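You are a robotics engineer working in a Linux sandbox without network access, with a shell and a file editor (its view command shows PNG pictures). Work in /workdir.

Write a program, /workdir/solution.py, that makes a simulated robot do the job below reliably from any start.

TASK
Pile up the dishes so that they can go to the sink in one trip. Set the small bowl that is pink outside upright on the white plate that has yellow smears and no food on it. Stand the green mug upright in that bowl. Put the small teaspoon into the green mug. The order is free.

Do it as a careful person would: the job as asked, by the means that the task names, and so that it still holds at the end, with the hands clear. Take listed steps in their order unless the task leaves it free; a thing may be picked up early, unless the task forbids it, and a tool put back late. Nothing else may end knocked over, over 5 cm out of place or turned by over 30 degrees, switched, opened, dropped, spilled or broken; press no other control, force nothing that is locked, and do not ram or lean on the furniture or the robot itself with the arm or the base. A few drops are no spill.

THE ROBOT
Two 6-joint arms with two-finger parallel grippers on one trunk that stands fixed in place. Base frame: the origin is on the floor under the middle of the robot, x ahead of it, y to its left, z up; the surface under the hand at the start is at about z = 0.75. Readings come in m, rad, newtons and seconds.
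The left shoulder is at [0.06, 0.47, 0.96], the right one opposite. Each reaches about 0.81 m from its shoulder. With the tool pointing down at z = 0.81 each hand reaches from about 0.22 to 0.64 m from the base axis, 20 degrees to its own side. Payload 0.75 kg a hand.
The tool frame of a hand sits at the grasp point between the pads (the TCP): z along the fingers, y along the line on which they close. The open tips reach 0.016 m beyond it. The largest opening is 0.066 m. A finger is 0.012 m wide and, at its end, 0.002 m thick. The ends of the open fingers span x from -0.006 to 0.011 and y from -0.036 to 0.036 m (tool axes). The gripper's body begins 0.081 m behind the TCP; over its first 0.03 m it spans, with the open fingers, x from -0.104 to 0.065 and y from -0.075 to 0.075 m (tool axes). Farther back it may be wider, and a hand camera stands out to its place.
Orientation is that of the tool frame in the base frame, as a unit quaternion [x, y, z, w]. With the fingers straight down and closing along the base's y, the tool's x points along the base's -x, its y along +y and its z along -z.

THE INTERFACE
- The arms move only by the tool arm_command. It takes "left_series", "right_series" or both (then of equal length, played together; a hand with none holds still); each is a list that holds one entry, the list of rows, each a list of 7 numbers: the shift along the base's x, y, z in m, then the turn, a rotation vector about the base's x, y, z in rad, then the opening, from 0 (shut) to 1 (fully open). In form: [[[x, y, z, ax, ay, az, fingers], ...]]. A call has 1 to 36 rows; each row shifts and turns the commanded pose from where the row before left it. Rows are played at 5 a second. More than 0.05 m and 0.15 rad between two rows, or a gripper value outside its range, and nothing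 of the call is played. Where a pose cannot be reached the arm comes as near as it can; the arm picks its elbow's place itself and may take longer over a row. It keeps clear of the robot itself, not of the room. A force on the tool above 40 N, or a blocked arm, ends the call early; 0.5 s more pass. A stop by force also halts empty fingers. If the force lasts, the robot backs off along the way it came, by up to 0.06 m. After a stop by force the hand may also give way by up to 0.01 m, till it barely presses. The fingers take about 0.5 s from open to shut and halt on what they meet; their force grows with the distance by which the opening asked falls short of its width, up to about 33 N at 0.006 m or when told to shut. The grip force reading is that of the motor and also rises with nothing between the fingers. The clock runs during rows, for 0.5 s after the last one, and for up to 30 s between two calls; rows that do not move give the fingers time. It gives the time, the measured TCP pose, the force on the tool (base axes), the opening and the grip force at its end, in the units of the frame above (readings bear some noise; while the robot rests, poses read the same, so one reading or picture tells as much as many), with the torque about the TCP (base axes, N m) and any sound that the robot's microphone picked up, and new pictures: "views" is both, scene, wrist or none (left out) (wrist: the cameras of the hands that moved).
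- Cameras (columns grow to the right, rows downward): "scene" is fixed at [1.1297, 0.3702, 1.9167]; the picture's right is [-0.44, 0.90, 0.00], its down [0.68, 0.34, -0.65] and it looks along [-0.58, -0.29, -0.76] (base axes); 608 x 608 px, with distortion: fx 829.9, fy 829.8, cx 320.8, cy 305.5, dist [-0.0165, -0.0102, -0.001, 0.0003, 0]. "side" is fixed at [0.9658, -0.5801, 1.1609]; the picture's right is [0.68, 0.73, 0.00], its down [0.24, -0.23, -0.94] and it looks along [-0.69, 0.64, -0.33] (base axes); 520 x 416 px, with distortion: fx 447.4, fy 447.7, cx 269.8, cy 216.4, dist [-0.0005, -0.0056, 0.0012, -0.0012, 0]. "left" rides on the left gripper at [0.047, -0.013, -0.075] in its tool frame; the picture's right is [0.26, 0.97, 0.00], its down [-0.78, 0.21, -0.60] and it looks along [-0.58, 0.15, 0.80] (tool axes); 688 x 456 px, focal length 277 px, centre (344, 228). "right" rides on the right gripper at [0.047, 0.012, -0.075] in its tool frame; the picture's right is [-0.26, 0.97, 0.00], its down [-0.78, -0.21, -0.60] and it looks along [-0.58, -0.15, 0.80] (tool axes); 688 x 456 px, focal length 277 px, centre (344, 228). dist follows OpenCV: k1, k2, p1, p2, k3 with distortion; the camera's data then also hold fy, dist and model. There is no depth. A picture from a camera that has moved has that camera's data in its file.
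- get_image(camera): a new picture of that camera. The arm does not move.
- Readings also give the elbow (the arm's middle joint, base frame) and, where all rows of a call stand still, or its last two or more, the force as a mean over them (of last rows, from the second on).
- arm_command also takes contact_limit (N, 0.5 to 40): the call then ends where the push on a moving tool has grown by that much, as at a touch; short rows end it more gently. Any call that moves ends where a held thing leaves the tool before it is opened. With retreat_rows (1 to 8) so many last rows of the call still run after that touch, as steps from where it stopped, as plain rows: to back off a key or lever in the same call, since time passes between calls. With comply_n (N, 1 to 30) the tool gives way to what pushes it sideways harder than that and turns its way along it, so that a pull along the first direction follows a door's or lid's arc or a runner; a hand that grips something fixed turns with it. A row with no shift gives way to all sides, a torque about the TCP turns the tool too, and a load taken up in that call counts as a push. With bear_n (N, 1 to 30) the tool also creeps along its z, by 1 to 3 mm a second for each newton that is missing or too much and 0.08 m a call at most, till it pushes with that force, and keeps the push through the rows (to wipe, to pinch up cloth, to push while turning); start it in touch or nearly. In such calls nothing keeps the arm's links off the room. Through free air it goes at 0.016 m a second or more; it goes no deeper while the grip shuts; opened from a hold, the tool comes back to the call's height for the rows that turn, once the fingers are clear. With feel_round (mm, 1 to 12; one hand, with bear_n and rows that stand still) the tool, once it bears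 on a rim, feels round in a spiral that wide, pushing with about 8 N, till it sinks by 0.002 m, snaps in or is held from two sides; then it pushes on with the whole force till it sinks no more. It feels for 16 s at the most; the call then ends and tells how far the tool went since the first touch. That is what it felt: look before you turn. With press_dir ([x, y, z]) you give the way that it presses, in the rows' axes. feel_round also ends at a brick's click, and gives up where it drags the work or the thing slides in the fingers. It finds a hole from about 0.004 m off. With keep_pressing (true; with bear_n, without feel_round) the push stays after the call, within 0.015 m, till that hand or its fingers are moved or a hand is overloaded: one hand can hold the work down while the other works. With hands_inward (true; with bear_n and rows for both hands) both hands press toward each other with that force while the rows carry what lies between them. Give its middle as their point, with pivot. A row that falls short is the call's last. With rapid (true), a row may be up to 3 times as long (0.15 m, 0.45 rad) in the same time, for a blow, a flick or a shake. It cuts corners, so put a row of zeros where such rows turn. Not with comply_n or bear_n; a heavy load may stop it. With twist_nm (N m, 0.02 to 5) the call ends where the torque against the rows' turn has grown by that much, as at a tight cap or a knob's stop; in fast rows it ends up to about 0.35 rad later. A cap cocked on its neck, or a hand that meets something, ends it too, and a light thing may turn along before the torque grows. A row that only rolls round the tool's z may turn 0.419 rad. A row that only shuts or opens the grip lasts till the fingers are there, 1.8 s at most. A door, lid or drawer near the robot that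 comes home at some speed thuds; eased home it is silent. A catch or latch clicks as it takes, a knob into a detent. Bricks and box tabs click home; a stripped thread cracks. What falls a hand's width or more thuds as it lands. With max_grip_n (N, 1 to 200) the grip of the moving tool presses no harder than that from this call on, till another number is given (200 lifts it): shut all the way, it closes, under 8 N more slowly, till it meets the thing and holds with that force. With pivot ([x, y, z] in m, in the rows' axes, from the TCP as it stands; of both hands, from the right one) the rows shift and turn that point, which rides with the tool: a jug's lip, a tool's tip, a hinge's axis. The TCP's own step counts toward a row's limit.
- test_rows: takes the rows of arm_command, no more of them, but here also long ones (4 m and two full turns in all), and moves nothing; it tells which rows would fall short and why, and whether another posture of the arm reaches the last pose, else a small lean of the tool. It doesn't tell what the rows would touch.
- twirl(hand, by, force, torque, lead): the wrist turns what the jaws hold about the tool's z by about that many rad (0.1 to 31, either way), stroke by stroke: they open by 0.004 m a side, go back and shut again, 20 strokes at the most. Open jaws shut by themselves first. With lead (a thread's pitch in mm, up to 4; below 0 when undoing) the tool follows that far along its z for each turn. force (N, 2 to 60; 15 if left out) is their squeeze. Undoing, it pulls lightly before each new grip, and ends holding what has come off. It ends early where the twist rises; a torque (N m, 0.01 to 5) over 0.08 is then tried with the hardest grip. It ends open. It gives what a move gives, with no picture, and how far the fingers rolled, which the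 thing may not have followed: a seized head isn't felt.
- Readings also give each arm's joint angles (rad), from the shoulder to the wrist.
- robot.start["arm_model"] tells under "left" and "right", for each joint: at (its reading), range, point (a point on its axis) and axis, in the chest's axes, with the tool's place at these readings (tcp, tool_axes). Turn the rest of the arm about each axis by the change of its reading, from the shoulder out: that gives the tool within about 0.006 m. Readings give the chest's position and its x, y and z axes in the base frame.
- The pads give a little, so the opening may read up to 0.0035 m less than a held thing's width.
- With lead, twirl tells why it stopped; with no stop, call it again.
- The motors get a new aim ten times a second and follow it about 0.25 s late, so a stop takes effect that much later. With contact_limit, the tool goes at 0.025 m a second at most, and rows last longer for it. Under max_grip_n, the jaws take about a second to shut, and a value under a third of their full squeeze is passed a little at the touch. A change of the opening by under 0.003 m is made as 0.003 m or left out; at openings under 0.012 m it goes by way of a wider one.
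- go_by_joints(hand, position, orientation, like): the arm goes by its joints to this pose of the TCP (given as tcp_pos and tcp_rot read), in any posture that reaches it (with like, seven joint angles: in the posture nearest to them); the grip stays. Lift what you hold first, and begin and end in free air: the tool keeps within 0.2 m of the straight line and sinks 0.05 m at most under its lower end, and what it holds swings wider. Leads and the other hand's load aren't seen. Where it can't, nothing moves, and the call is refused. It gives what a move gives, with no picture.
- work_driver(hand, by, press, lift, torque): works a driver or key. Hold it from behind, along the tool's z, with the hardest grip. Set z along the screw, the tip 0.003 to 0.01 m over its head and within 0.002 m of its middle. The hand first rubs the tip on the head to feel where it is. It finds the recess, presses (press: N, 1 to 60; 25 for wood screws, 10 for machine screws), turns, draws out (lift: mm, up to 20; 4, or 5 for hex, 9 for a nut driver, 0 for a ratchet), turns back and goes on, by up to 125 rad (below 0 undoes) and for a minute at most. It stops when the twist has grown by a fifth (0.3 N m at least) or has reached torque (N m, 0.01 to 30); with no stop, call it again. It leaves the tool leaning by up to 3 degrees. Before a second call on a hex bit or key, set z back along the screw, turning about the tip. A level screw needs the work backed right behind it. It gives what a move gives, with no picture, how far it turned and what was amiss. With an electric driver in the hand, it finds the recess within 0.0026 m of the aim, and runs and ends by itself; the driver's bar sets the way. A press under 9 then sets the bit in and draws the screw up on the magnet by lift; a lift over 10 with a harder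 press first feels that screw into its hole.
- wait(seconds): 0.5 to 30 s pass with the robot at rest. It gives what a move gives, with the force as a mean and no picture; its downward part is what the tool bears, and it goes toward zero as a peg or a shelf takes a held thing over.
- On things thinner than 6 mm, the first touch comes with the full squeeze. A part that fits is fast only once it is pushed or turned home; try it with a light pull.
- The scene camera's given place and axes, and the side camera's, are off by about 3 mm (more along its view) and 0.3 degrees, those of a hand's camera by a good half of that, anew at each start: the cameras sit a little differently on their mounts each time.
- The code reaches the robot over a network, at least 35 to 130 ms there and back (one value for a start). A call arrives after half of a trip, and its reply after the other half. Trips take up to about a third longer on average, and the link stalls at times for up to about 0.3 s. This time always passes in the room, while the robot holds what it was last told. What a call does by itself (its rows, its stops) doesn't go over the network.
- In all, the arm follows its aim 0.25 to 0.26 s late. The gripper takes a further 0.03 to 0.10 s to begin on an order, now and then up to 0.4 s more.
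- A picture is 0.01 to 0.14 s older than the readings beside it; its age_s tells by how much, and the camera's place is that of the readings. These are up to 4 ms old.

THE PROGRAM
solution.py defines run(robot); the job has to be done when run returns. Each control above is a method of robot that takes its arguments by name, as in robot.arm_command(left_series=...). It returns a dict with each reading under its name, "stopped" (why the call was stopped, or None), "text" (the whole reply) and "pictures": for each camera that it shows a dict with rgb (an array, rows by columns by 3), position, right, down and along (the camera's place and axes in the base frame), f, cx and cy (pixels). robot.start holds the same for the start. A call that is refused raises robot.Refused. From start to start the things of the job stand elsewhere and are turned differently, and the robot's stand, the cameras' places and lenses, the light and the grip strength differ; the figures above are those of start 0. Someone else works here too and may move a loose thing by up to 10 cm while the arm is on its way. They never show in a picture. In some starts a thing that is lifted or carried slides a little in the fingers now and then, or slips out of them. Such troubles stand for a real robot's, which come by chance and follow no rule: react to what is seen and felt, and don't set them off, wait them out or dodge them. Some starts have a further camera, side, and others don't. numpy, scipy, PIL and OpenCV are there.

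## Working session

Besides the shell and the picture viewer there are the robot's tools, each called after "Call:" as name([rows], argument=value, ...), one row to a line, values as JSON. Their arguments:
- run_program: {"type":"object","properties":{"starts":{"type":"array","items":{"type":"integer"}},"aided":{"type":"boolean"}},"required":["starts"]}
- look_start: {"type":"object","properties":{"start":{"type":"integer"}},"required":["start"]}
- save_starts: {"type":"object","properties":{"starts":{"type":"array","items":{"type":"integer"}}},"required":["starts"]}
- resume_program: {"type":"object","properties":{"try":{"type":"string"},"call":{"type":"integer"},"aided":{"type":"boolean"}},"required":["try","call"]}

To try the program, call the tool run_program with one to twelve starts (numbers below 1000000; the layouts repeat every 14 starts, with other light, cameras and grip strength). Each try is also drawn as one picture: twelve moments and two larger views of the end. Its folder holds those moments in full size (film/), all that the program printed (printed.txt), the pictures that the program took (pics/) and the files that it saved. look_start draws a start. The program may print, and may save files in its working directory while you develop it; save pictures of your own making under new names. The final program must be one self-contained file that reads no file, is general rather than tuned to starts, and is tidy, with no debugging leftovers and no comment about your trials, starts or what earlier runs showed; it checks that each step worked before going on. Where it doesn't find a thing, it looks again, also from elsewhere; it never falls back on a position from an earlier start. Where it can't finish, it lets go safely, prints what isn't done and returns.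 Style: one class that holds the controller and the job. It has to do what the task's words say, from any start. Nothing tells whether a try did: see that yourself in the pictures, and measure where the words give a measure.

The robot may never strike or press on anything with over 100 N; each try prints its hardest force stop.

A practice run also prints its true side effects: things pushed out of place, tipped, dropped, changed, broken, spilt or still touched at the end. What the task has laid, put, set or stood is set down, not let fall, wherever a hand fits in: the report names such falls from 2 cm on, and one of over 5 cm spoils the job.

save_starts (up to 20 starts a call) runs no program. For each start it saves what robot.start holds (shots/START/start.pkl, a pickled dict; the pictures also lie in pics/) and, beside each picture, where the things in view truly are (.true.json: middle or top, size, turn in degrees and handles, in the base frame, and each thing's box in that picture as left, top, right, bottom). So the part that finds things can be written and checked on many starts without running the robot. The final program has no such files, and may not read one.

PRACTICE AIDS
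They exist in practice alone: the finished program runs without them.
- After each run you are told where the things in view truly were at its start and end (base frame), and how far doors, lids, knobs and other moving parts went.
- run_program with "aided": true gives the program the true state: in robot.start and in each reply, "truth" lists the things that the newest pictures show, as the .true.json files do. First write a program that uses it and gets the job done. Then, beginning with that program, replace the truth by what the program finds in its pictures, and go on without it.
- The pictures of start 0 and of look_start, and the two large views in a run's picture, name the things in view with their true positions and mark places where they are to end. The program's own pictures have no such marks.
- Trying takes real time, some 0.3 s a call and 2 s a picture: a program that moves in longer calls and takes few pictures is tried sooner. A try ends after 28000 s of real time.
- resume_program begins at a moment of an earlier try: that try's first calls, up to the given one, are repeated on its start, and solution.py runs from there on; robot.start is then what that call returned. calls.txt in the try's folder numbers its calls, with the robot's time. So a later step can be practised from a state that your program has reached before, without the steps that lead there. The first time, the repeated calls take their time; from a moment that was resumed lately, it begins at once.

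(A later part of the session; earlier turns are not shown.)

```bash
cd /workdir; sed -n 330,650p src/d_job.py
```

```text
        if name == 'spoon':
            usable &= (frames[:, None, 2, 0] > -0.5) | (placed(holds, 0.016 * UP[None])[:, 0, 0] < -0.008)
        costs = np.full(usable.shape, np.inf)
        tools = tools[usable]
        support = (SUPPORT[name],) if name != 'mug' else ()
        room = np.minimum(clearance(placed(tools, BODY), np.r_[self.obstacles(name), TABLE_TOP]),
                          clearance(placed(tools, FINGERS), self.obstacles(name, *support)) + 0.008)
        effort = 1.5 * strains ** 2 + 5 * stretch(joints).max(0) ** 2
        costs[usable] = np.where(room > 0.012, effort[usable] + 3 * np.clip((0.04 - room) / 0.028, 0, 1) ** 2, np.inf)
        return costs, joints[0]

    def route(self, hand, name, hold, start, goal):
        """The joint path on which an upright thing is carried over the others to above its goal, or None."""
        swing = (yaw_of(goal @ np.linalg.inv(start)) + np.pi) % (2 * np.pi) - np.pi
        share = np.linspace(0, 1, 30)
        points = np.r_[underside(name), placed(hold, BODY)]
        for angle in (swing, swing - 2 * np.pi * np.sign(swing)):
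            frames = pose(start[:3, 3] + share[:, None] * (goal[:3, 3] - start[:3, 3]),
                          about('z', angle * (share - 1) + yaw_of(goal)))
            rises = rise_over(placed(frames, points), np.r_[self.obstacles(name), TABLE_TOP], 0.022)
            path = self.solve(hand, shifted(frames, ramped(rises, frames[:, :3, 3])[:, None] * UP) @ hold)
            if self.smooth(path):
                return path
        return None

    def cheapest(self, name, goals, onward, caution):
        """The cheapest hand, grasp and goal with which a thing can be carried; `onward` is each goal's own cost."""
        holds, risks = grasps(name)
        options = []
        for hand in HANDS:
            first, start = self.hold_costs(hand, name, self.things[name][None], holds)
            first = first[0] + caution * risks
            usable = np.argsort(first)[:min(np.isfinite(first).sum(), 40000 // len(goals))]
            second, end = self.hold_costs(hand, name, goals, holds[usable])
            total = first[usable] + second + onward[:, None] + 0.08 * np.square(end - start[:, usable])[..., 3:].sum(-1)
            for goal, hold in zip(*np.unravel_index(np.argsort(total, axis=None)[:60], total.shape)):
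                options.append(SimpleNamespace(cost=total[goal, hold], hand=hand, hold=holds[usable[hold]], goal=goals[goal]))
        for option in sorted((option for option in options if option.cost < np.inf), key=lambda option: option.cost):
            if name == 'spoon' or self.route(option.hand, name, option.hold, self.things[name], option.goal) is not None:
                return option
        return SimpleNamespace(cost=np.inf)

    def free_spots(self, name):
        """Poses on the bare table amid the dishes at which a thing can be left for another grasp."""
        spots = on_level(((0.32, 0.6), (-0.3, 0.26)), 0.05)
        spots = spots[clearance(spots[:, None, :3, 3] - UP, self.obstacles(name)) > 0.095]
        return (spots[:, None] @ pose(rotation=about('z', circle(12 if name == 'spoon' else 4)))).reshape(-1, 4, 4)

    def onward_costs(self, name, spots, goals):
        """What it would cost to bring a thing from each of these spots to its support."""
        holds, risks = grasps(name)
        costs = np.full(len(spots), np.inf)
        for hand in HANDS:
            last = self.hold_costs(hand, name, goals, holds)[0].min(0) + risks
            usable = np.argsort(last)[:40]
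            costs = np.minimum(costs, (self.hold_costs(hand, name, spots, holds[usable])[0] + last[usable]).min(1))
        return costs

    def plan(self, name, aside=False):
        """Which hand takes a thing how, and where it goes: to its support, or else to a free spot."""
        goals = resting_poses(name, self.things[SUPPORT[name]])
        best = self.cheapest(name, goals, np.full(len(goals), np.inf if aside else 0.0), 1.0)
        best.direct = True
        if best.cost > 4.0 and len(spots := self.free_spots(name)):
            onward = 3.0 + 3.0 * apart(spots, self.things[name]) + self.onward_costs(name, spots, goals)
            relay = self.cheapest(name, spots, onward, 0.5)
            relay.direct = False
            best = min(best, relay, key=lambda option: option.cost)
        if best.cost == np.inf:
            raise RuntimeError(f'no hand can bring the {name} to the {SUPPORT[name]}')
        return best

    # ---- handling

    def approach(self, name, aside):
        """Bring open fingers just above a thing, following the thing if it has been moved."""
        for _ in range(4):
            plan, planned = self.plan(name, aside), self.things[name]
            hand = plan.hand
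            self.park(HANDS[hand == 'left'])
            if name == 'spoon' and plan.direct:
                # Shut fingers will hide the mug, so the hand is checked against it now.
                self.opening[hand] = 1.0
                self.swing(hand, shifted(plan.goal @ plan.hold, 0.13 * UP))
                self.look(hand)
            self.opening[hand] = OPEN_GAP[name] / FULL_GAP
            self.swing(hand, shifted(standing_off(planned @ plan.hold), 0.015 * UP))
            for _ in range(4):
                self.sight(hand, name)
                if apart(self.things[name], planned) > 0.03 or np.linalg.norm(turn_between(self.things[name], planned)) > 0.3:
                    break
                above, tool = raised(self.things[name] @ plan.hold, HOVER[name]), self.tool(hand)
                if np.linalg.norm((above - tool)[:3, 3]) < 0.012 and np.linalg.norm(turn_between(above, tool)) < 0.1:
                    return plan
                self.glide(hand, above, tolerance=0.005)
        raise RuntimeError(f'the {name} does not stay in its place')

    def sight(self, hand, name, height_known=False):
        """Make sure of a thing's place, as the hand's own camera sees it."""
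        if name == 'spoon':
            view = behind(self.snap(hand), self.standing(), 4)
            spreads = (0.014, 0.012, 0.002 if height_known else 0.006, 0.06, 0.05, 0.07)
            spoon = fitted_spoon(view, levelled(self.things[name]), spreads)
            if spoon is not None:
                self.things[name] = spoon
                return
            self.false_spoons.append(self.spoon_found)
        elif name in self.look(hand).anywhere:
            return
        raise RuntimeError(f'the {name} is not where it was')

    def reach(self, name, plan):
        """Bring the open fingers round a thing. For the spoon they feel for the table."""
        hand = plan.hand
        for _ in range(3):
            grasp = self.things[name] @ plan.hold
            self.glide(hand, raised(grasp, 0.018 if name == 'spoon' else 0.04), tolerance=0.004)
            if name == 'spoon':
                self.land(hand, grasp[2, 3], 0.02)
                lowest = placed(self.tool(hand), TIPS * (1, self.gap[hand], 1))[:, 2].min()
                self.error[hand] = self.error[hand] + np.r_[(TABLE - lowest) * UP, 0.0, 0.0, 0.0]
            else:
                self.glide(hand, grasp, 0.01)
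            self.sight(hand, name, height_known=True)
            tool = self.tool(hand)
            miss = (self.things[name] @ plan.hold - tool)[:3, 3]
            if np.linalg.norm(miss) < 0.012 and abs(miss @ tool[:3, 1]) < 0.007:
                return
            self.glide(hand, raised(tool, HOVER[name]), tolerance=0.02)
            if np.linalg.norm(miss) > 0.04:
                break
        raise RuntimeError(f'the fingers do not get round the {name}')

    def pick(self, name, plan):
        hand = plan.hand
        self.reach(name, plan)
        self.set_gap(hand, 0.0)
        if self.gap[hand] < HOLDING_GAP:
            raise RuntimeError(f'the fingers missed the {name}')
        # The pads centre and align the thing; within their plane it stays as it lay.
        tool = self.tool(hand)
        off = np.linalg.inv(tool) @ self.things[name] @ plan.hold
        off = nudged(np.eye(4), np.r_[off[:3, 3], turn_between(np.eye(4), off)] * (1, 0, 1, 0, 1, 0))
        self.held = SimpleNamespace(hand=hand, name=name, pose=off @ np.linalg.inv(plan.hold), origin=self.things[name])
        self.glide(hand, shifted(tool, 0.025 * UP), 0.01, 0.01)
        self.check_hold()

    def check_hold(self):
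        """Look at the held thing, which may have slid in the fingers."""
        hand, name = self.held.hand, self.held.name
        if self.gap[hand] < HOLDING_GAP:
            raise RuntimeError(f'the {name} has slipped out of the fingers')
        seen = self.look(hand)
        self.things[name] = self.tool(hand) @ self.held.pose
        return seen

    def carry(self, goals, height):
        """Bring the held thing to a height above the best of these poses, and give that pose's index."""
        hand, name, hold = self.held.hand, self.held.name, np.linalg.inv(self.held.pose)
        costs, joints = self.hold_costs(hand, name, goals, hold[None], 1.15)
        costs = costs[:, 0] + 0.3 * np.square(joints[:, 0] - self.joints[hand])[:, 3:].sum(1)
        for best in [index for index in np.argsort(costs) if costs[index] < np.inf]:
            above = shifted(goals[best], height * UP)
            if name == 'spoon':
                self.swing(hand, above @ hold)
            elif (path := self.route(hand, name, hold, self.things[name], above)) is not None:
                self.follow(hand, path, 0.02)
            else:
                continue
            self.settle(hand, above @ hold)
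            return best
        raise RuntimeError(f'the {name} cannot be carried to its place')

    def deliver(self, spot=None):
        """Carry the held thing to its support, or else to a spot on the table, and set it down."""
        hand, name = self.held.hand, self.held.name
        support = SUPPORT[name] if spot is None else None

        def goals():
            return resting_poses(name, self.things[support]) if support else spot[None]

        hover = ROUND[support].height - ROUND[support].floor + 0.025 if support else 0.025
        best = self.carry(goals(), hover + 0.04 * (support == 'mug'))
        for _ in range(4):
            seen = self.check_hold()
            if support and support not in seen.anywhere:
                raise RuntimeError(f'the {support} is not where it was')
            goal = goals()[best]
            if apart(self.things[name], goal) > 0.02:
                best = self.carry(goals(), hover)
            elif apart(self.things[name], goal) > 0.006 or self.things[name][2, 3] > goal[2, 3] + hover + 0.02:
                self.glide(hand, shifted(goal, hover * UP) @ np.linalg.inv(self.held.pose))
            else:
                break
        else:
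            raise RuntimeError(f'the {name} does not come to rest above its place')
        self.glide(hand, shifted(goal, 0.022 * UP) @ np.linalg.inv(self.held.pose), 0.012)
        self.check_hold()
        if apart(goals()[best], goal) > 0.015:
            raise RuntimeError(f'the {support} has moved')
        goal = goals()[best] @ np.linalg.inv(self.held.pose)
        self.glide(hand, shifted(goal, 0.01 * UP), 0.008)
        self.land(hand, goal[2, 3], 0.0)
        self.let_go(hand)
        self.spoon_put = support == 'mug'

    def let_go(self, hand):
        if self.held:
            self.things[self.held.name] = self.tool(hand) @ self.held.pose
        self.held = None
        self.set_gap(hand, max(0.03, self.opening[hand] * FULL_GAP))
        self.glide(hand, raised(self.tool(hand), 0.05), 0.012, 0.02)

    def back_off(self):
        """After a trouble: put down what is still held, and draw the hand away."""
        for hand in HANDS:
            if np.abs(self.joints[hand] - PARKED).max() < 0.1:
                continue
            with suppress(RuntimeError, self.robot.Refused):
                self.send(hand, np.zeros((2, 6)))
                if self.held and self.gap[hand] > HOLDING_GAP:
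                    self.glide(hand, shifted(self.tool(hand), 0.03 * UP), tolerance=0.02)
                    self.check_hold()
                    self.deliver(self.held.origin)
                    continue
            with suppress(RuntimeError, self.robot.Refused):
                if self.held and self.gap[hand] > HOLDING_GAP:
                    tool = self.tool(hand)
                    lowest = placed(tool @ self.held.pose, underside(self.held.name))[:, 2].min()
                    self.land(hand, tool[2, 3] - lowest + TABLE, 0.0)
            with suppress(RuntimeError, self.robot.Refused):
                self.let_go(hand)

    # ---- the steps

    def vantage(self, target, distance):
        """Look down on a point with the camera of whichever hand gets there best."""
        yaw, tilt = grid(circle(24), np.radians([10, 20, 30, 40])).T
        tools = pose(target + distance * UP, about('z', yaw) @ about('y', np.pi + tilt)) @ pose(-CAMERA)
        room = clearance(placed(tools, np.r_[BODY, FINGERS]), self.obstacles())
        joints = {hand: self.solve(hand, tools) for hand in HANDS}
        costs = {hand: strain(angles) + 0.1 * stretch(angles) + (tilt - 0.45) ** 2 + 9 * (room < 0.04)
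                 for hand, angles in joints.items()}
        hand = min(HANDS, key=lambda hand: costs[hand].min())
        if costs[hand].min() > 1.3:
            return None
        self.park(HANDS[hand == 'left'])
        self.opening[hand] = 1.0
        self.swing(hand, tools[costs[hand].argmin()])
        return self.look(hand)

    def search(self, name):
        """Look for a thing from above, with the hands' cameras."""
        for target in on_level(((0.33, 0.6), (-0.3, 0.31)), 0.2):
            seen = self.vantage(target[:3, 3], 0.32)
            area = around(target, 0.22)
            if seen and (self.note_spoon(seen.wrist, area) if name == 'spoon' else self.relocate(seen.wrist, name, area, 0.3)):
                if name != 'spoon':
                    self.rest_on_support(seen.wrist, name)
                return
        self.false_spoons = []
        raise RuntimeError(f'the {name} was not found')

    def sits(self, name):
        """Whether the bowl or the mug stands upright amid its support."""
        return (self.stacked(name) and apart(self.things[name], self.things[SUPPORT[name]]) < 0.022
                and tilt_of(self.things[name]) < (14 if self.spoon_put else 10))

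    def undone(self):
        """The things that are not in their places yet, in the order in which they are to be moved."""
        self.survey()
        for name in ('plate', 'bowl', 'mug'):
            if name not in self.things:
                self.search(name)
        left = [name for name in ('bowl', 'mug') if not self.sits(name)]
        if left or not (self.spoon_put or 'spoon' not in self.things):
            return left + ['spoon']
        seen = self.vantage(self.things['mug'][:3, 3] + ROUND['mug'].height * UP, 0.16)
        self.spoon_put = bool(seen) and spoon_stands_in(seen.wrist, self.things['mug'])
        return [name for name in ('bowl', 'mug') if not self.sits(name)] + ['spoon'] * (not self.spoon_put)

    def move(self, name):
        """Bring a thing to its place, or a step nearer to it."""
        aside = name == 'bowl' and self.stacked('mug')
        if aside:
            name = 'mug'
        if name not in self.things:
            self.search(name)
        plan = self.approach(name, aside)
        self.pick(name, plan)
        self.deliver(None if plan.direct else plan.goal)

    def run(self):
        left = list(SUPPORT)
        for moves_left in range(MOST_MOVES, -1, -1):
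            try:
                left = self.undone()
                if not left or not moves_left:
                    break
                self.move(left[0])
            except (RuntimeError, self.robot.Refused) as trouble:
                print('Trouble:', trouble)
                self.back_off()
        for hand in HANDS:
            with suppress(RuntimeError, self.robot.Refused):
                self.park(hand)
        for name in left:
            print(f'Not done: the {name} was not seen in its place {"on" if name == "bowl" else "in"} the {SUPPORT[name]}.')


def run(robot):
    DishPiler(robot).run()
```

```bash
cd /workdir; cat src/z_dev.py build.sh show.sh edit.py dev_view.py dev_log.py; ls runs
```

```text
# ---- dev tail
import copy as _copy, pickle as _pickle, traceback as _tb, time as _time
np.set_printoptions(precision=3, suppress=True, linewidth=200)
_NM = {'curry plate': 'plate', 'small bowl': 'bowl', 'mug': 'mug', 'teaspoon': 'spoon'}


class _Spy:
    def __init__(s, robot):
        s.r = robot; s.start = robot.start; s.Refused = robot.Refused; s.n = 0; s.log = []; s.truth = {}; s.inhand = None; s.last = robot.start
        s.keep('start', {}, robot.start)

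    def keep(s, name, kw, rep):
        small = {k: v for k, v in rep.items() if k != 'pictures'}
        small['pictures'] = {c: {k: v for k, v in p.items() if k != 'rgb'} for c, p in (rep.get('pictures') or {}).items()}
        s.log.append((s.n, name, kw, small)); s.last = rep if "clock" in rep else s.last
        T = rep.get('truth')
        if isinstance(T, dict): T = T.get('things')
        for t in T or []:
            if t['name'] in _NM and not (t['name'] == 'mug' and abs(t['yaw'] - 110) < 0.2 and t['centre'][0] > 0.6): s.truth[_NM[t['name']]] = t
        if rep.get('stopped'): print(s.n, 'STOPPED', rep['stopped'][:70])
        job = getattr(s, 'job', None) if 'job' in vars(s) else None
        if job and job.held and 'clock' in rep and job.held.name in s.truth:
            h, t = job.held.hand, s.truth[job.held.name]
            job.take_readings(rep); tool = job.tool(h)
            c = (np.array(t['centre']) - tool[:3, 3]) @ tool[:3, :3] * 1000
            now = np.r_[c, job.gap[h] * 4000]
            if s.inhand is None or s.inhand[0] is not job.held: s.inhand = (job.held, now)
            if np.abs(now - s.inhand[1]).max() > 7: print(s.n, 'SLIDE', job.held.name, np.round(now - s.inhand[1])[:3], 'g%.4f T%d z%.3f' % (job.gap[h], t['tilt'], t['centre'][2]))
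            s.inhand = (job.held, now)

    def __getattr__(s, name):
        def call(**kw):
            s.n += 1
            rep = getattr(s.r, name)(**kw); s.keep(name, kw, rep); return rep
        return call


class _Dev(DishPiler):
    snaps = []

    def state(self):
        return _copy.deepcopy({k: v for k, v in vars(self).items() if k not in ('robot', 'plan')})

    def show(self, tag):
        out = []
        for n, f in self.things.items():
            t = self.robot.truth.get(n)
            held = self.held and self.held.name == n
            if held or tag == 'SURVEY' or n == getattr(self, 'now', None):
                s = '%s%s (%.3f %.3f %.3f t%.0f)' % (n[0], '*' if held else '', *f[:3, 3], tilt_of(f))
                if t:
                    c = placed(f, np.array([{'plate': (0, 0, .014), 'bowl': (0, 0, .031), 'mug': (.019, 0, .0475), 'spoon': (0, 0, .007)}[n]]))[0]
                    s += '[%.0f %.0f %.0f T%d]' % (*(1000 * (c - t['centre'])), t['tilt'])
                out.append(s)
        print(self.robot.n, '%.0fs' % self.robot.last['clock'], tag, ' '.join(out))

    def look(self, hand):
        before, n = self.state(), self.robot.n
        seen = super().look(hand)
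        if self.held: self.things[self.held.name] = self.tool(hand) @ self.held.pose
        self.snaps.append(('look', hand, n, before, self.state(), dict(self.robot.truth)))
        self.show('look %s S:%s W:%s e%s r%s g%.4f' % (hand[0], ''.join(sorted(x[0] for x in seen.anywhere)), ''.join(sorted(x[0] for x in seen.in_wrist)),
                  np.round(self.error[hand][:3] * 1000).astype(int).tolist(), np.round(np.degrees(self.error[hand][3:]), 1).tolist(), self.gap[hand]))
        return seen

    def survey(self):
        for hand in HANDS:
            self.park(hand)
        before, n = self.state(), self.robot.n
        out = super().survey()
        self.snaps.append(('survey', None, n, before, self.state(), dict(self.robot.truth)))
        self.show('SURVEY')
        return out

    def sight(self, hand, name, height_known=False):
        before, n = self.state(), self.robot.n
        try:
            super().sight(hand, name, height_known)
        finally:
            if name == 'spoon':
                self.snaps.append(('sight', hand, n, before, self.state(), dict(self.robot.truth)))
                self.show('sight z%.3f' % self.tool(hand)[2, 3])

    def undone(self):
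        out = super().undone(); print('UNDONE', out); return out

    def plan(self, name, aside=False):
        p = super().plan(name, aside); self.now = name
        print('PLAN', name, p.hand, '%.2f' % p.cost, 'direct' if p.direct else 'relay', 'elbow %.2f' % self.solve(p.hand, self.things[name] @ p.hold)[2], 'tilt %.0f %.0f' % (180 - tilt_of(self.things[name] @ p.hold), 180 - tilt_of(p.goal @ p.hold)))
        return p

    def land(self, hand, expected, beyond):
        n = self.robot.n
        out = super().land(hand, expected, beyond)
        print(self.robot.n, 'land', np.round([1000 * (e[3][hand + '_tcp_pos'][2] + self.error[hand][2] - expected) for e in self.robot.log if e[0] >= n], 1))
        return out

    def settle(self, hand, goal, tolerance=0.003):
        n = self.robot.n; e0 = np.linalg.norm(goal[:3, 3] - self.tool(hand)[:3, 3])
        super().settle(hand, goal, tolerance)
        self.snaps.append(('settle', e0, self.robot.n - n, np.linalg.norm(goal[:3, 3] - self.tool(hand)[:3, 3]), tolerance))


_Job = _Dev


def run(robot):
    spy = _Spy(robot); t0 = _time.time()
    try:
        spy.job = _Job(spy); spy.job.run()
    except Exception:
        print(_tb.format_exc()[-900:])
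    print(' ' * 2000, 'TRUTH', {k: (v['centre'], v['tilt']) for k, v in spy.truth.items()})
    print('END calls', spy.n, 'clock', spy.last['clock'], 'cpu %.0f' % _time.process_time())
    _pickle.dump((spy.log, _Dev.snaps), open('log.pkl', 'wb'))
#!/bin/sh
cd /workdir
case "$1" in
final) cat src/[a-d]_*.py > solution.py;;
exp) cat src/[a-d]_*.py src/z_dev.py src/y_exp.py > solution.py;;
*) cat src/[a-d]_*.py src/z_dev.py > solution.py;;
esac
python -c "import ast;ast.parse(open('solution.py').read())" && wc -l solution.py
#!/bin/sh
# show.sh RUN FROM WIDTH : compact printed log
f=$(ls -d /workdir/runs/$1*|head -1)/printed.txt
tail -n +${2:-1} $f | grep -v '^    ' | sed -E 's/ p \([^)]*\)(\[[^]]*\])?//; s/0\.([0-9]{3})/.\1/g; s/ e\[[^]]*\] r\[[^]]*\]//; s/ look//' | cut -c1-${3:-150}
def sub(f,a,b):
    f='/workdir/src/'+{'a':'a_head.py','b':'b_vision.py','c':'c_arms.py','d':'d_job.py','z':'z_dev.py'}[f]
    s=open(f).read(); assert s.count(a)==1,(a,s.count(a)); open(f,'w').write(s.replace(a,b))
def cut(f,a,b,new):
    f='/workdir/src/'+{'a':'a_head.py','b':'b_vision.py','c':'c_arms.py','d':'d_job.py','z':'z_dev.py'}[f]
    s=open(f).read(); assert s.count(a)==1,(a,s.count(a)); i=s.index(a); k=s.index(b,i) if b else len(s); open(f,'w').write(s[:i]+new+s[k:])
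from dev_lib import *
from PIL import Image
import copy
class Run:
    def __init__(s,tag):
        s.dir=glob.glob(f'/workdir/runs/{tag}*')[0]; s.log,s.snaps=pickle.load(open(s.dir+'/log.pkl','rb'))
        s.files={}; 
        nums={c:sorted(glob.glob(f'{s.dir}/pics/*_{c}.png')) for c in ('scene','left','right','side')}
        for n,name,kw,rep in s.log:
            for c in rep['pictures']: s.files[n,c]=nums[c].pop(0)
        s.looks=[x for x in s.snaps if x[0] in('look','survey')]
    def pic(s,n,c):
        rep=[e for e in s.log if e[0]==n][0][3]
        return dict(rep['pictures'][c],rgb=np.array(Image.open(s.files[n,c]).convert('RGB')))
    def pics(s,snap):
        kind,hand,n=snap[:3]
        if n==0: return {c:s.pic(0,c) for c in ('scene','left','right')}
        out={}
        for (k,c) in sorted(s.files):
            if k>n and k<=n+2 and c not in out: out[c]=s.pic(k,c)
        return out
    def find(s,n): return min(s.looks,key=lambda x:abs(x[2]+(2 if x[0]=='look' else 1)-n))
    def job(s,state):
        j=DishPiler.__new__(DishPiler); vars(j).update(copy.deepcopy(state)); j.park=lambda h:None; return j
def draw(v,rgb,things,camera=None,scale=1):
    camera=v.camera if camera is None else camera
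    im=cv2.resize(np.ascontiguousarray(rgb[:,:,::-1]),None,fx=scale,fy=scale,interpolation=cv2.INTER_CUBIC)
    for n,f in things.items():
        if n=='spoon': P=spoon_points(SPOON[:,0],(-1,1))
        else:
            P=outline(v,n,f,camera,40)[0]
            if n=='mug': P=np.r_[P,np.insert(HANDLE,1,0.0,axis=1)]
        for u in project(v,placed(f,P),camera):
            if abs(u).max()<3000: cv2.circle(im,tuple(int(round(a)) for a in (u+0.5)*scale-0.5),1,(255,255,0),-1)
    return im
def panel(R,snap,state=None,gain=1.0):
    kind,hand,n,before,after,truth=snap; st=state or after; P=R.pics(snap); j=R.job(st)
    v=make_view(P['scene']); im=draw(v,P['scene']['rgb'],j.things,scale=1.5)
    c=project(v,(j.tool(hand)[:3,3] if hand else j.things.get('plate',pose((0.4,0,0.8)))[:3,3]+(0.08,0,0.03))[None])[0]*1.5
    a=cv2.getRectSubPix(im,(342,342),(float(c[0]),float(c[1])))
    if hand:
        w=make_view(P[hand]); cam=j.tool(hand)@np.linalg.inv(forward(hand,j.joints[hand]))@w.camera
        b=draw(w,P[hand]['rgb'],j.things,cam,0.75)
    else: b=cv2.resize(P['scene']['rgb'][133:,:,::-1],(516,342))
    out=np.hstack([a,b]); out=np.clip(out*gain,0,255).astype(np.uint8); cv2.putText(out,str(n+(2 if hand else 1)),(4,18),0,0.6,(0,255,255),2); return out
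def sheet(ims,cols,path='viz/a.png'):
    while len(ims)%cols: ims.append(np.zeros_like(ims[0]))
    cv2.imwrite(path,np.vstack([np.hstack(ims[i:i+cols]) for i in range(0,len(ims),cols)]))
if __name__=='__main__':
    R=Run(sys.argv[1]); sheet([panel(R,R.find(int(n)),gain=1.25) for n in sys.argv[2:]],2)
from dev_lib import *
R=glob.glob(f'/workdir/runs/{sys.argv[1]}*')[0]; log,snaps=pickle.load(open(R+'/log.pkl','rb'))
a,b=int(sys.argv[2]),int(sys.argv[3])
for n,name,kw,rep in log:
    if a<=n<=b and name!='get_image' and 'clock' in rep:
        h='left' if 'left_series' in kw else 'right'
        q=np.array(rep[h+'_joint angles'])[[0,1,3,4,5,6]]
        rows=np.array(kw[h+'_series'][0]) if h+'_series' in kw else np.zeros((1,7))
        print(n,h[0],len(rows),'d',np.round(rows[:,:3].sum(0)*1000).astype(int),'q',np.round(q,2),'p',np.round(rep[h+'_tcp_pos'],3),'F',np.round(rep[h+'_contact_force']).astype(int),'g%.4f'%rep[h+'_finger_gap'],(rep['stopped'] or '')[:18])
002_start0
003_start1
003_start17
003_start3
006_start10
007_start10
008_start10
009_start10
009_start5
010_start0
010_start2
010_start4
010_start8
011_start11
011_start9
012_start0
012_start1
012_start2
012_start3
012_start4
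012_start6
012_start7
012_start8
013_start28
013_start30
013_start31
013_start32
013_start33
013_start35
013_start36
013_start37
013_start38
013_start39
013_start40
013_start41
```

```bash
cd /workdir; ./show.sh 013_start37 1 140 | head -70
```

```text
3 7s SURVEY m (.570 -.010 .750 t0)[2 2 0 T0] b (.331 .202 .750 t0)[3 2 0 T0] s (.567 -.204 .750 t0)[7 11 0 T0]
UNDONE ['bowl', 'mug', 'spoon']
PLAN bowl left 0.44 direct elbow 2.32 tilt 28 28
6 15s l S:bmp W:bm g.0499 b (.331 .202 .750 t0)[3 2 -0 T0]
9 17s l S:bmp W:b g.0499 b (.331 .202 .750 t0)[3 2 -0 T0]
13 21s l S:bmp W:b g.0499 b (.331 .202 .750 t0)[3 2 -0 T0]
17 26s l S:bmp W:b g.0090 b* (.324 .213 .762 t8)[-4 4 -1 T1]
18 SLIDE bowl [-4. -3. 15.] g.0027 T9 z.807
22 36s l S:bmp W:bp g.0027 b* (.310 -.189 .798 t4)[-1 7 3 T10]
26 39s l S:bmp W:bp g.0027 b* (.307 -.179 .799 t2)[0 5 1 T6]
30 42s l S:bmp W:bp g.0027 b* (.304 -.180 .778 t2)[-0 3 2 T4]
37 land [9.9 9.7 4.2 3.1 2.2 2. ]
41 61s SURVEY m (.570 -.010 .750 t0)[4 2 0 T0] b (.304 -.186 .755 t0)[-1 -1 -0 T0] s (.567 -.203 .750 t0)[7 12 0 T0]
UNDONE ['mug', 'spoon']
PLAN mug right 2.84 direct elbow 1.03 tilt 40 40
44 67s r S:bmp W:m g.0421 m (.570 -.010 .750 t0)[4 2 0 T0]
47 69s r S:mp W:m g.0421 m (.570 -.010 .750 t0)[4 2 0 T0]
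51 73s r S:bmp W:m g.0421 m (.570 -.011 .750 t0)[4 1 0 T0]
54 SLIDE mug [18.  7. 19.] g.0039 T9 z.803
56 78s r S:mp W:m g.0039 m* (.571 -.002 .769 t8)[8 2 15 T9]
58 STOPPED stopped in row 8 (right hand): the held thing left the tool; the comma
58 SLIDE mug [-35. -30. 136.] g.0000 T89 z.781
Trouble: the right arm was stopped: stopped in row 8 (right hand): the held thing left the tool; the commanded pose is now the measured one
63 95s SURVEY b (.304 -.186 .755 t0)[-1 -1 -0 T0] s (.567 -.203 .750 t0)[7 12 0 T0]
66 99s r S:bp W:bp g.0659 
69 105s r S:bp W:bp g.0659 
73 115s l S:bp W:bp g.0659 
UNDONE ['mug', 'spoon']
PLAN mug right 1.63 direct elbow 1.09 tilt 20 20
77 125s r S:bp W: g.0421 m (.510 -.042 .750 t0)[77 -28 17 T89]
Trouble: the mug is not where it was
82 135s SURVEY b (.304 -.186 .755 t0)[-1 -1 -0 T0] s (.567 -.204 .750 t0)[7 11 0 T0]
85 139s r S:bp W:bp g.0659 
88 145s r S:bp W:bp g.0659 
92 156s l S:bp W:bp g.0659 
95 159s l S:bp W: g.0659 
99 167s r S:bp W:bp g.0659 
103 179s r S:bp W:bp g.0659 
UNDONE ['mug', 'spoon']
PLAN mug right 1.31 direct elbow 1.14 tilt 10 10
107 194s r S:bp W:bp g.0421 m (.418 -.005 .750 t0)[-15 9 17 T89]
Trouble: the mug is not where it was
112 207s SURVEY b (.304 -.186 .755 t0)[-1 -1 -0 T0] s (.567 -.203 .750 t0)[7 12 0 T0]
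115 211s r S:bp W:bp g.0659 
118 217s r S:bp W:bp g.0659 
122 227s l S:bp W:bp g.0659 
125 230s l S:bp W: g.0659 
129 239s r S:bp W:bp g.0659 
133 251s r S:bp W:bp g.0659 
137 264s l S:bp W:bp g.0659 
141 276s l S:bp W: g.0659 
Trouble: the mug was not found
146 285s SURVEY b (.304 -.186 .755 t0)[-1 -1 -0 T0] s (.567 -.203 .750 t0)[7 12 0 T0]
149 289s r S:bp W:bp g.0659 
152 295s r S:bp W:bp g.0659 
156 305s l S:bp W:bp g.0659 
159 308s l S:bp W: g.0659 
163 316s r S:bp W:bp g.0659 
167 328s r S:bp W:bp g.0659 
UNDONE ['mug', 'spoon']
PLAN mug right 1.32 direct elbow 1.13 tilt 10 10
170 334s r S:bp W:bp g.0421 m (.421 -.002 .750 t0)[-12 12 17 T89]
Trouble: the mug is not where it was
175 344s SURVEY b (.304 -.186 .755 t0)[-1 -1 -0 T0] s (.567 -.203 .750 t0)[7 12 0 T0]
178 348s r S:bp W:bp g.0659 
181 354s r S:bp W:bp g.0659 
185 364s l S:bp W:bp g.0659 
188 367s l S:bp W: g.0659 
192 375s r S:bp W:bp g.0659 
196 387s r S:bp W:bp g.0659 
```

```bash
cd /workdir; ./show.sh 013_start36 1 140 | head -70
```

```text
3 7s SURVEY m (.661 -.090 .750 t0)[-2 -3 0 T0] b (.276 .143 .750 t0)[-2 -3 -0 T0] s (.617 -.370 .750 t0)[-4 -4 0 T0]
UNDONE ['bowl', 'mug', 'spoon']
PLAN bowl right 0.08 direct elbow 1.06 tilt 20 20
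6 15s r S:bmp W:b g.0500 b (.276 .143 .750 t0)[-2 -3 0 T0]
9 17s r S:bmp W:b g.0500 b (.276 .144 .750 t0)[-2 -2 0 T0]
13 21s r S:bmp W:b g.0500 b (.276 .144 .750 t0)[-2 -2 0 T0]
18 26s r S:bmp W:b g.0094 b* (.272 .146 .771 t4)[-2 -5 -5 T1]
23 36s r S:bmp W:bp g.0094 b* (.333 -.227 .803 t1)[-3 -5 -4 T5]
26 38s r S:bmp W:bp g.0094 b* (.337 -.227 .776 t1)[-2 -6 -5 T5]
30 land [11.2  7.4  3.  -1.2]
34 50s SURVEY m (.661 -.090 .750 t0)[-2 -3 0 T0] b (.336 -.223 .755 t0)[-4 -4 -0 T0] s (.617 -.370 .750 t0)[-4 -4 0 T0]
UNDONE ['mug', 'spoon']
PLAN mug right 7.40 direct elbow 0.81 tilt 45 45
37 56s r S:bmp W:m g.0414 m (.661 -.090 .750 t0)[-2 -3 0 T0]
40 59s r S:bmp W:m g.0414 m (.661 -.090 .750 t0)[-1 -3 0 T0]
45 63s r S:bmp W:m g.0414 m (.662 -.090 .750 t0)[-1 -4 0 T0]
50 68s r S:bmp W:m g.0068 m* (.659 -.091 .771 t1)[3 -7 -2 T5]
51 SLIDE mug [1. 3. 8.] g.0065 T10 z.899
55 79s r S:bmp W:m g.0065 m* (.316 -.207 .846 t8)[-2 -2 5 T9]
56 SLIDE mug [ 5. -7. -0.] g.0065 T2 z.885
59 82s r S:bmp W:m g.0065 m* (.333 -.214 .841 t1)[-2 -1 5 T3]
62 85s r S:bmp W:bm g.0058 m* (.330 -.211 .791 t4)[-2 -7 2 T7]
68 land [9.2 7.8 4.9 3.  2.3 2.2]
72 102s SURVEY m (.302 -.241 .777 t16)[-13 2 -3 T5] b (.337 -.221 .755 t0)[-5 -4 -0 T0] s (.618 -.370 .750 t0)[-3 -4 0 T0]
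UNDONE ['mug', 'spoon']
PLAN mug right 1.68 direct elbow 1.97 tilt 16 0
75 106s r S:bmp W:bp g.0418 m (.303 -.241 .777 t16)[-13 2 -3 T5]
78 108s r S:bmp W:bp g.0418 m (.304 -.241 .777 t15)[-13 2 -3 T5]
82 112s r S:bmp W:p g.0418 m (.304 -.241 .776 t14)[-13 2 -3 T6]
Trouble: the fingers missed the mug
88 124s SURVEY m (.290 -.272 .750 t0)[-41 -38 -23 T28] b (.344 -.236 .755 t0)[-5 -5 -0 T0] s (.618 -.370 .750 t0)[-3 -4 0 T0]
UNDONE ['mug', 'spoon']
PLAN mug right 3.22 direct elbow 2.34 tilt 0 0
91 130s r S:bp W:bp g.0421 m (.291 -.275 .750 t0)[-40 -42 -23 T28]
Trouble: the mug is not where it was
96 140s SURVEY m (.292 -.273 .750 t0)[-39 -39 -24 T28] b (.344 -.236 .755 t0)[-5 -5 -0 T0] s (.617 -.370 .750 t0)[-4 -4 0 T0]
UNDONE ['mug', 'spoon']
PLAN mug right 3.43 direct elbow 2.39 tilt 0 0
99 147s r S:bp W:bp g.0421 m (.292 -.273 .750 t0)[-39 -39 -24 T28]
Trouble: the mug is not where it was
104 158s SURVEY m (.291 -.273 .750 t0)[-40 -40 -24 T28] b (.344 -.236 .755 t0)[-5 -5 -0 T0] s (.618 -.370 .750 t0)[-3 -4 0 T0]
UNDONE ['mug', 'spoon']
PLAN mug right 3.17 direct elbow 2.39 tilt 0 0
107 164s r S:bp W:bp g.0421 m (.291 -.273 .750 t0)[-40 -40 -24 T28]
Trouble: the mug is not where it was
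112 175s SURVEY m (.292 -.273 .750 t0)[-39 -40 -23 T28] b (.344 -.236 .755 t0)[-5 -5 -0 T0] s (.618 -.370 .750 t0)[-3 -4 0 T0]
UNDONE ['mug', 'spoon']
PLAN mug right 3.26 direct elbow 2.38 tilt 0 0
115 181s r S:bp W:bp g.0421 m (.292 -.273 .750 t0)[-39 -40 -23 T28]
Trouble: the mug is not where it was
120 192s SURVEY m (.292 -.272 .750 t0)[-39 -39 -24 T28] b (.343 -.236 .755 t0)[-6 -5 -0 T0] s (.618 -.370 .750 t0)[-3 -4 0 T0]
UNDONE ['mug', 'spoon']
PLAN mug right 3.46 direct elbow 2.38 tilt 0 0
123 199s r S:bp W:bp g.0421 m (.292 -.272 .750 t0)[-39 -39 -24 T28]
Trouble: the mug is not where it was
128 210s SURVEY m (.292 -.272 .750 t0)[-39 -39 -24 T28] b (.344 -.236 .755 t0)[-5 -5 -0 T0] s (.618 -.370 .750 t0)[-3 -4 0 T0]
UNDONE ['mug', 'spoon']
PLAN mug right 3.47 direct elbow 2.37 tilt 0 0
131 214s r S:bp W: g.0421 m (.292 -.273 .750 t0)[-39 -39 -24 T28]
Trouble: the mug is not where it was
136 223s SURVEY m (.292 -.273 .750 t0)[-39 -40 -24 T28] b (.344 -.236 .755 t0)[-5 -5 -0 T0] s (.618 -.370 .750 t0)[-3 -4 0 T0]
UNDONE ['mug', 'spoon']
PLAN mug right 3.37 direct elbow 2.34 tilt 0 0
139 230s r S:bp W:bp g.0421 m (.292 -.274 .750 t0)[-40 -40 -24 T28]
Trouble: the mug is not where it was
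144 241s SURVEY m (.288 -.271 .750 t0)[-43 -38 -23 T28] b (.344 -.236 .755 t0)[-5 -5 -0 T0] s (.616 -.370 .750 t0)[-5 -4 0 T0]
UNDONE ['mug', 'spoon']
PLAN mug right 3.03 direct elbow 2.38 tilt 0 0
147 245s r S:bp W: g.0421 m (.290 -.272 .750 t0)[-41 -39 -24 T28]
Trouble: the mug is not where it was
```

```bash
cd /workdir; ./show.sh 013_start35 1 130 | tail -n +20; echo ------; ./show.sh 013_start33 1 130 | grep -E "SURVEY|PLAN|Trouble|UNDONE|SLIDE|STOPPED|END"
```

```text
49 67s l S:bmp W:bmp g.0054 m* (.510 .125 .774 t1)[3 1 0 T3]
53 75s l S:bmp W:bmp g.0054 m* (.283 -.112 .845 t0)[2 -0 1 T2]
56 78s l S:bmp W:bmp g.0051 m* (.280 -.120 .795 t3)[2 -0 2 T5]
62 land [8.1 5.  3.  1.6 1.2 1.1]
66 95s SURVEY m (.276 -.109 .774 t5)[-3 4 0 T3] b (.289 -.111 .755 t0)[-1 -1 0 T0] s (.581 -.166 .750 t0)[5 -6 0 T0]
UNDONE ['spoon']
PLAN spoon right 1.20 direct elbow 1.11 tilt 21 54
69 99s r S:bmp W:bmp g.0659 s (.581 -.166 .750 t0)[5 -6 0 T0]
71 104s sight z.851 s (.576 -.160 .754 t4)[-0 0 4 T0]
73 107s sight z.793 s (.577 -.157 .754 t4)[1 3 4 T0]
80 land [17.4 14.4 10.1  9.9 10.3 10.4 10.1]
81 114s sight z.770 s (.574 -.155 .750 t2)[-2 5 -0 T0]
Trouble: the fingers missed the spoon
87 126s SURVEY m (.275 -.108 .773 t5)[-3 4 -1 T3] b (.289 -.111 .755 t0)[-1 -1 0 T0] s (.577 -.166 .750 t0)[2 -5 0 T18]
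UNDONE ['spoon']
PLAN spoon right 1.23 direct elbow 1.07 tilt 21 54
90 130s r S:bmp W:bmp g.0659 s (.577 -.166 .750 t0)[2 -5 0 T18]
92 136s sight z.850 s (.575 -.163 .753 t2)[-1 -2 3 T18]
94 138s sight z.793 s (.577 -.161 .753 t2)[2 -0 3 T18]
102 land [18.3 18.1 11.3 10.8 10.9 10.9 10.9 10.7]
103 146s sight z.769 s (.573 -.156 .750 t3)[-2 5 0 T18]
107 149s r S:bmp W: g.0073 s* (.571 -.156 .770 t3)[-2 2 8 T20]
112 159s r S:bmp W:bmp g.0073 s* (.257 -.102 .998 t72)[12 -6 5 T96]
118 164s r S:bmp W:bmp g.0073 s* (.259 -.105 .958 t72)[12 -6 5 T96]
122 168s r S:bmp W: g.0073 s* (.256 -.104 .871 t72)[5 -5 6 T87]
127 land [ 9.7  6.3  3.6  1.2 -3.1]
131 182s SURVEY m (.286 -.111 .772 t12)[-2 3 1 T19] b (.289 -.111 .755 t0)[-1 -1 0 T0]
134 189s l S:bmp W:bmp g.0659 
UNDONE []
END calls 135 clock 195.7 cpu 15
------
3 8s SURVEY m (.437 .080 .750 t0)[2 -5 0 T0] b (.389 .245 .750 t0)[-0 -6 -0 T0] s (.621 -.110 .750 t0)[2 -2 0 T0]
UNDONE ['bowl', 'mug', 'spoon']
PLAN bowl left 0.14 direct elbow 2.18 tilt 20 20
PLAN bowl left 0.13 direct elbow 2.28 tilt 20 20
24 SLIDE bowl [-5. -8. -1.] g.0030 T2 z.829
40 57s SURVEY m (.437 .080 .750 t0)[2 -5 0 T0] b (.382 -.115 .755 t0)[0 -6 -0 T0] s (.620 -.110 .750 t0)[1 -2 0 T0]
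UNDONE ['mug', 'spoon']
PLAN mug left 1.85 direct elbow 1.76 tilt 35 35
75 102s SURVEY m (.378 -.140 .777 t20)[-0 -14 7 T11] b (.383 -.118 .755 t0)[-1 -7 -0 T0] s (.621 -.110 .750 t0)[2 -2 0 T0]
UNDONE ['mug', 'spoon']
PLAN mug right 1.77 direct elbow 1.40 tilt 20 0
106 145s SURVEY m (.371 -.149 .776 t12)[-8 10 -3 T3] b (.388 -.132 .755 t0)[0 -7 -0 T0] s (.621 -.110 .750 t0)[2 -2 0 T0]
UNDONE ['mug', 'spoon']
PLAN mug right 1.76 direct elbow 1.54 tilt 12 0
PLAN mug right 1.65 direct elbow 1.50 tilt 12 0
PLAN mug right 1.67 direct elbow 1.51 tilt 10 0
132 SLIDE mug [-1.  2.  8.] g.0036 T4 z.874
148 200s SURVEY m (.378 -.168 .776 t16)[-1 -15 5 T8] b (.385 -.147 .755 t0)[0 -7 -0 T0] s (.621 -.110 .750 t0)[2 -2 0 T0]
UNDONE ['bowl', 'mug', 'spoon']
PLAN mug right 5.29 relay elbow 1.63 tilt 16 0
163 SLIDE mug [-9.  5.  4.] g.0045 T5 z.829
185 251s SURVEY m (.321 -.294 .750 t0)[6 -8 0 T0] b (.392 -.155 .755 t0)[0 -7 -0 T0] s (.621 -.110 .750 t0)[2 -2 0 T0]
UNDONE ['bowl', 'mug', 'spoon']
PLAN bowl right 0.00 direct elbow 1.36 tilt 20 20
214 286s SURVEY m (.321 -.295 .750 t0)[5 -9 0 T0] b (.390 -.122 .755 t0)[0 -6 -0 T0] s (.621 -.110 .750 t0)[2 -2 0 T0]
UNDONE ['mug', 'spoon']
PLAN mug right 1.11 direct elbow 2.34 tilt 0 0
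244 323s SURVEY m (.391 -.120 .772 t1)[9 16 -2 T4] b (.391 -.122 .755 t0)[-1 -7 -0 T0] s (.621 -.110 .750 t0)[2 -2 0 T0]
UNDONE ['spoon']
PLAN spoon right 2.84 direct elbow 1.01 tilt 21 54
Trouble: the fingers missed the spoon
265 355s SURVEY m (.382 -.123 .773 t5)[2 17 -2 T4] b (.392 -.121 .755 t0)[-0 -6 -0 T0] s (.622 -.109 .750 t0)[3 -4 0 T13]
UNDONE ['spoon']
PLAN spoon right 1.59 direct elbow 0.96 tilt 21 54
287 STOPPED stopped in row 11 (right hand): the held thing left the tool; the comm
287 SLIDE spoon [ 57. -14.  74.] g.0000 T13 z.757
Trouble: the right arm was stopped: stopped in row 11 (right hand): the held thing left the tool; the commanded pose is now the me
292 393s SURVEY m (.393 -.117 .773 t2)[11 18 -0 T4] b (.392 -.121 .755 t0)[-0 -6 -0 T0] s (.584 -.110 .750 t0)[4 -4 0 T13]
UNDONE ['spoon']
PLAN spoon right 3.85 direct elbow 0.94 tilt 13 63
333 447s SURVEY m (.384 -.123 .772 t3)[4 15 -3 T4] b (.392 -.122 .755 t0)[-0 -7 -0 T0]
UNDONE []
END calls 337 clock 460.1 cpu 39
```

```bash
cd /workdir; ./show.sh 013_start31 1 130 | grep -E "SURVEY|PLAN|Trouble|UNDONE|SLIDE|STOPPED|END"; for r in runs/01[0-3]_*; do echo $r $(grep -c SLIDE $r/printed.txt) $(grep -c "left the tool" $r/printed.txt); done
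```

```text
3 8s SURVEY m (.521 .164 .750 t0)[-1 1 0 T0] b (.275 .180 .750 t0)[-2 1 0 T0] s (.636 -.207 .750 t0)[-0 -0 0 T0]
UNDONE ['bowl', 'mug', 'spoon']
PLAN bowl right 0.22 direct elbow 1.01 tilt 22 22
40 63s SURVEY m (.521 .164 .750 t0)[-1 1 0 T0] b (.365 -.132 .755 t0)[-1 -1 -0 T0] s (.637 -.207 .750 t0)[1 -0 0 T0]
UNDONE ['mug', 'spoon']
PLAN mug left 2.78 direct elbow 1.67 tilt 40 40
77 115s SURVEY m (.341 -.142 .775 t11)[-13 3 0 T4] b (.365 -.133 .755 t0)[-2 -0 -0 T0] s (.636 -.207 .750 t0)[-0 -0 0 T0]
UNDONE ['mug', 'spoon']
PLAN mug right 1.83 direct elbow 1.63 tilt 11 0
106 154s SURVEY m (.324 -.136 .776 t12)[-16 4 2 T3] b (.349 -.130 .755 t0)[-2 0 -0 T0] s (.637 -.207 .750 t0)[1 -0 0 T0]
UNDONE ['mug', 'spoon']
PLAN mug right 1.78 direct elbow 1.65 tilt 12 0
Trouble: the fingers do not get round the mug
128 188s SURVEY m (.324 -.136 .776 t12)[5 -17 -2 T3] b (.349 -.130 .755 t0)[-2 0 -0 T0] s (.637 -.207 .750 t0)[1 -0 0 T0]
UNDONE ['mug', 'spoon']
PLAN mug right 1.73 direct elbow 1.67 tilt 12 0
169 246s SURVEY m (.312 -.129 .777 t20)[-13 2 6 T9] b (.340 -.129 .755 t0)[-1 -1 0 T0] s (.636 -.207 .750 t0)[-0 -0 0 T0]
UNDONE ['bowl', 'mug', 'spoon']
PLAN mug right 5.50 relay elbow 1.70 tilt 20 0
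Trouble: the fingers do not get round the mug
185 270s SURVEY m (.311 -.129 .775 t19)[-15 2 4 T9] b (.340 -.130 .755 t0)[-1 -2 -0 T0] s (.636 -.207 .750 t0)[-0 -0 0 T0]
UNDONE ['bowl', 'mug', 'spoon']
PLAN mug right 5.58 relay elbow 1.72 tilt 19 0
PLAN mug right 5.51 relay elbow 1.68 tilt 19 0
PLAN mug right 5.45 relay elbow 1.79 tilt 20 10
227 325s SURVEY m (.328 .048 .750 t0)[16 15 0 T0] b (.336 -.131 .755 t0)[-2 -0 0 T0] s (.636 -.207 .750 t0)[-0 -0 0 T0]
UNDONE ['bowl', 'mug', 'spoon']
PLAN bowl right 0.00 direct elbow 1.85 tilt 20 20
256 361s SURVEY m (.328 .048 .750 t0)[-3 -0 0 T0] b (.364 -.134 .755 t0)[-1 -1 0 T0] s (.636 -.207 .750 t0)[-0 -0 0 T0]
UNDONE ['mug', 'spoon']
PLAN mug right 1.22 direct elbow 1.09 tilt 0 0
290 411s SURVEY m (.352 -.133 .773 t8)[-18 0 1 T2] b (.365 -.130 .755 t0)[-2 -1 -0 T0] s (.636 -.207 .750 t0)[0 -0 0 T0]
UNDONE ['spoon']
PLAN spoon right 5.11 relay elbow 1.08 tilt 27 27
325 463s SURVEY m (.364 -.134 .773 t3)[-10 -0 0 T2] b (.366 -.130 .755 t0)[-1 -1 -0 T0] s (.523 -.254 .750 t0)[2 -1 0 T0]
UNDONE ['spoon']
PLAN spoon right 1.04 direct elbow 1.15 tilt 0 72
346 SLIDE spoon [-1.  7. -7.] g.0067 T73 z1.003
364 525s SURVEY m (.344 -.132 .774 t13)[-22 -2 4 T0] b (.366 -.130 .755 t0)[-1 -1 -0 T0]
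UNDONE ['mug']
PLAN mug right 1.76 direct elbow 1.52 tilt 14 0
400 574s SURVEY m (.338 -.127 .775 t10)[-10 -0 5 T5] b (.347 -.126 .755 t0)[-2 -1 -0 T0]
UNDONE []
END calls 404 clock 583.1 cpu 49
runs/010_start0 0 0
runs/010_start2 0 0
runs/010_start4 0 0
runs/010_start8 0 2
runs/011_start11 0 2
runs/011_start9 0 2
runs/012_start0 0 0
runs/012_start1 2 0
runs/012_start2 2 0
runs/012_start3 3 0
runs/012_start4 1 0
runs/012_start6 0 0
runs/012_start7 0 0
runs/012_start8 5 0
runs/013_start28 5 0
runs/013_start30 1 0
runs/013_start31 1 0
runs/013_start32 0 0
runs/013_start33 4 2
runs/013_start35 3 0
runs/013_start36 2 0
runs/013_start37 3 2
runs/013_start38 0 0
runs/013_start39 1 0
runs/013_start40 1 0
runs/013_start41 3 2
```

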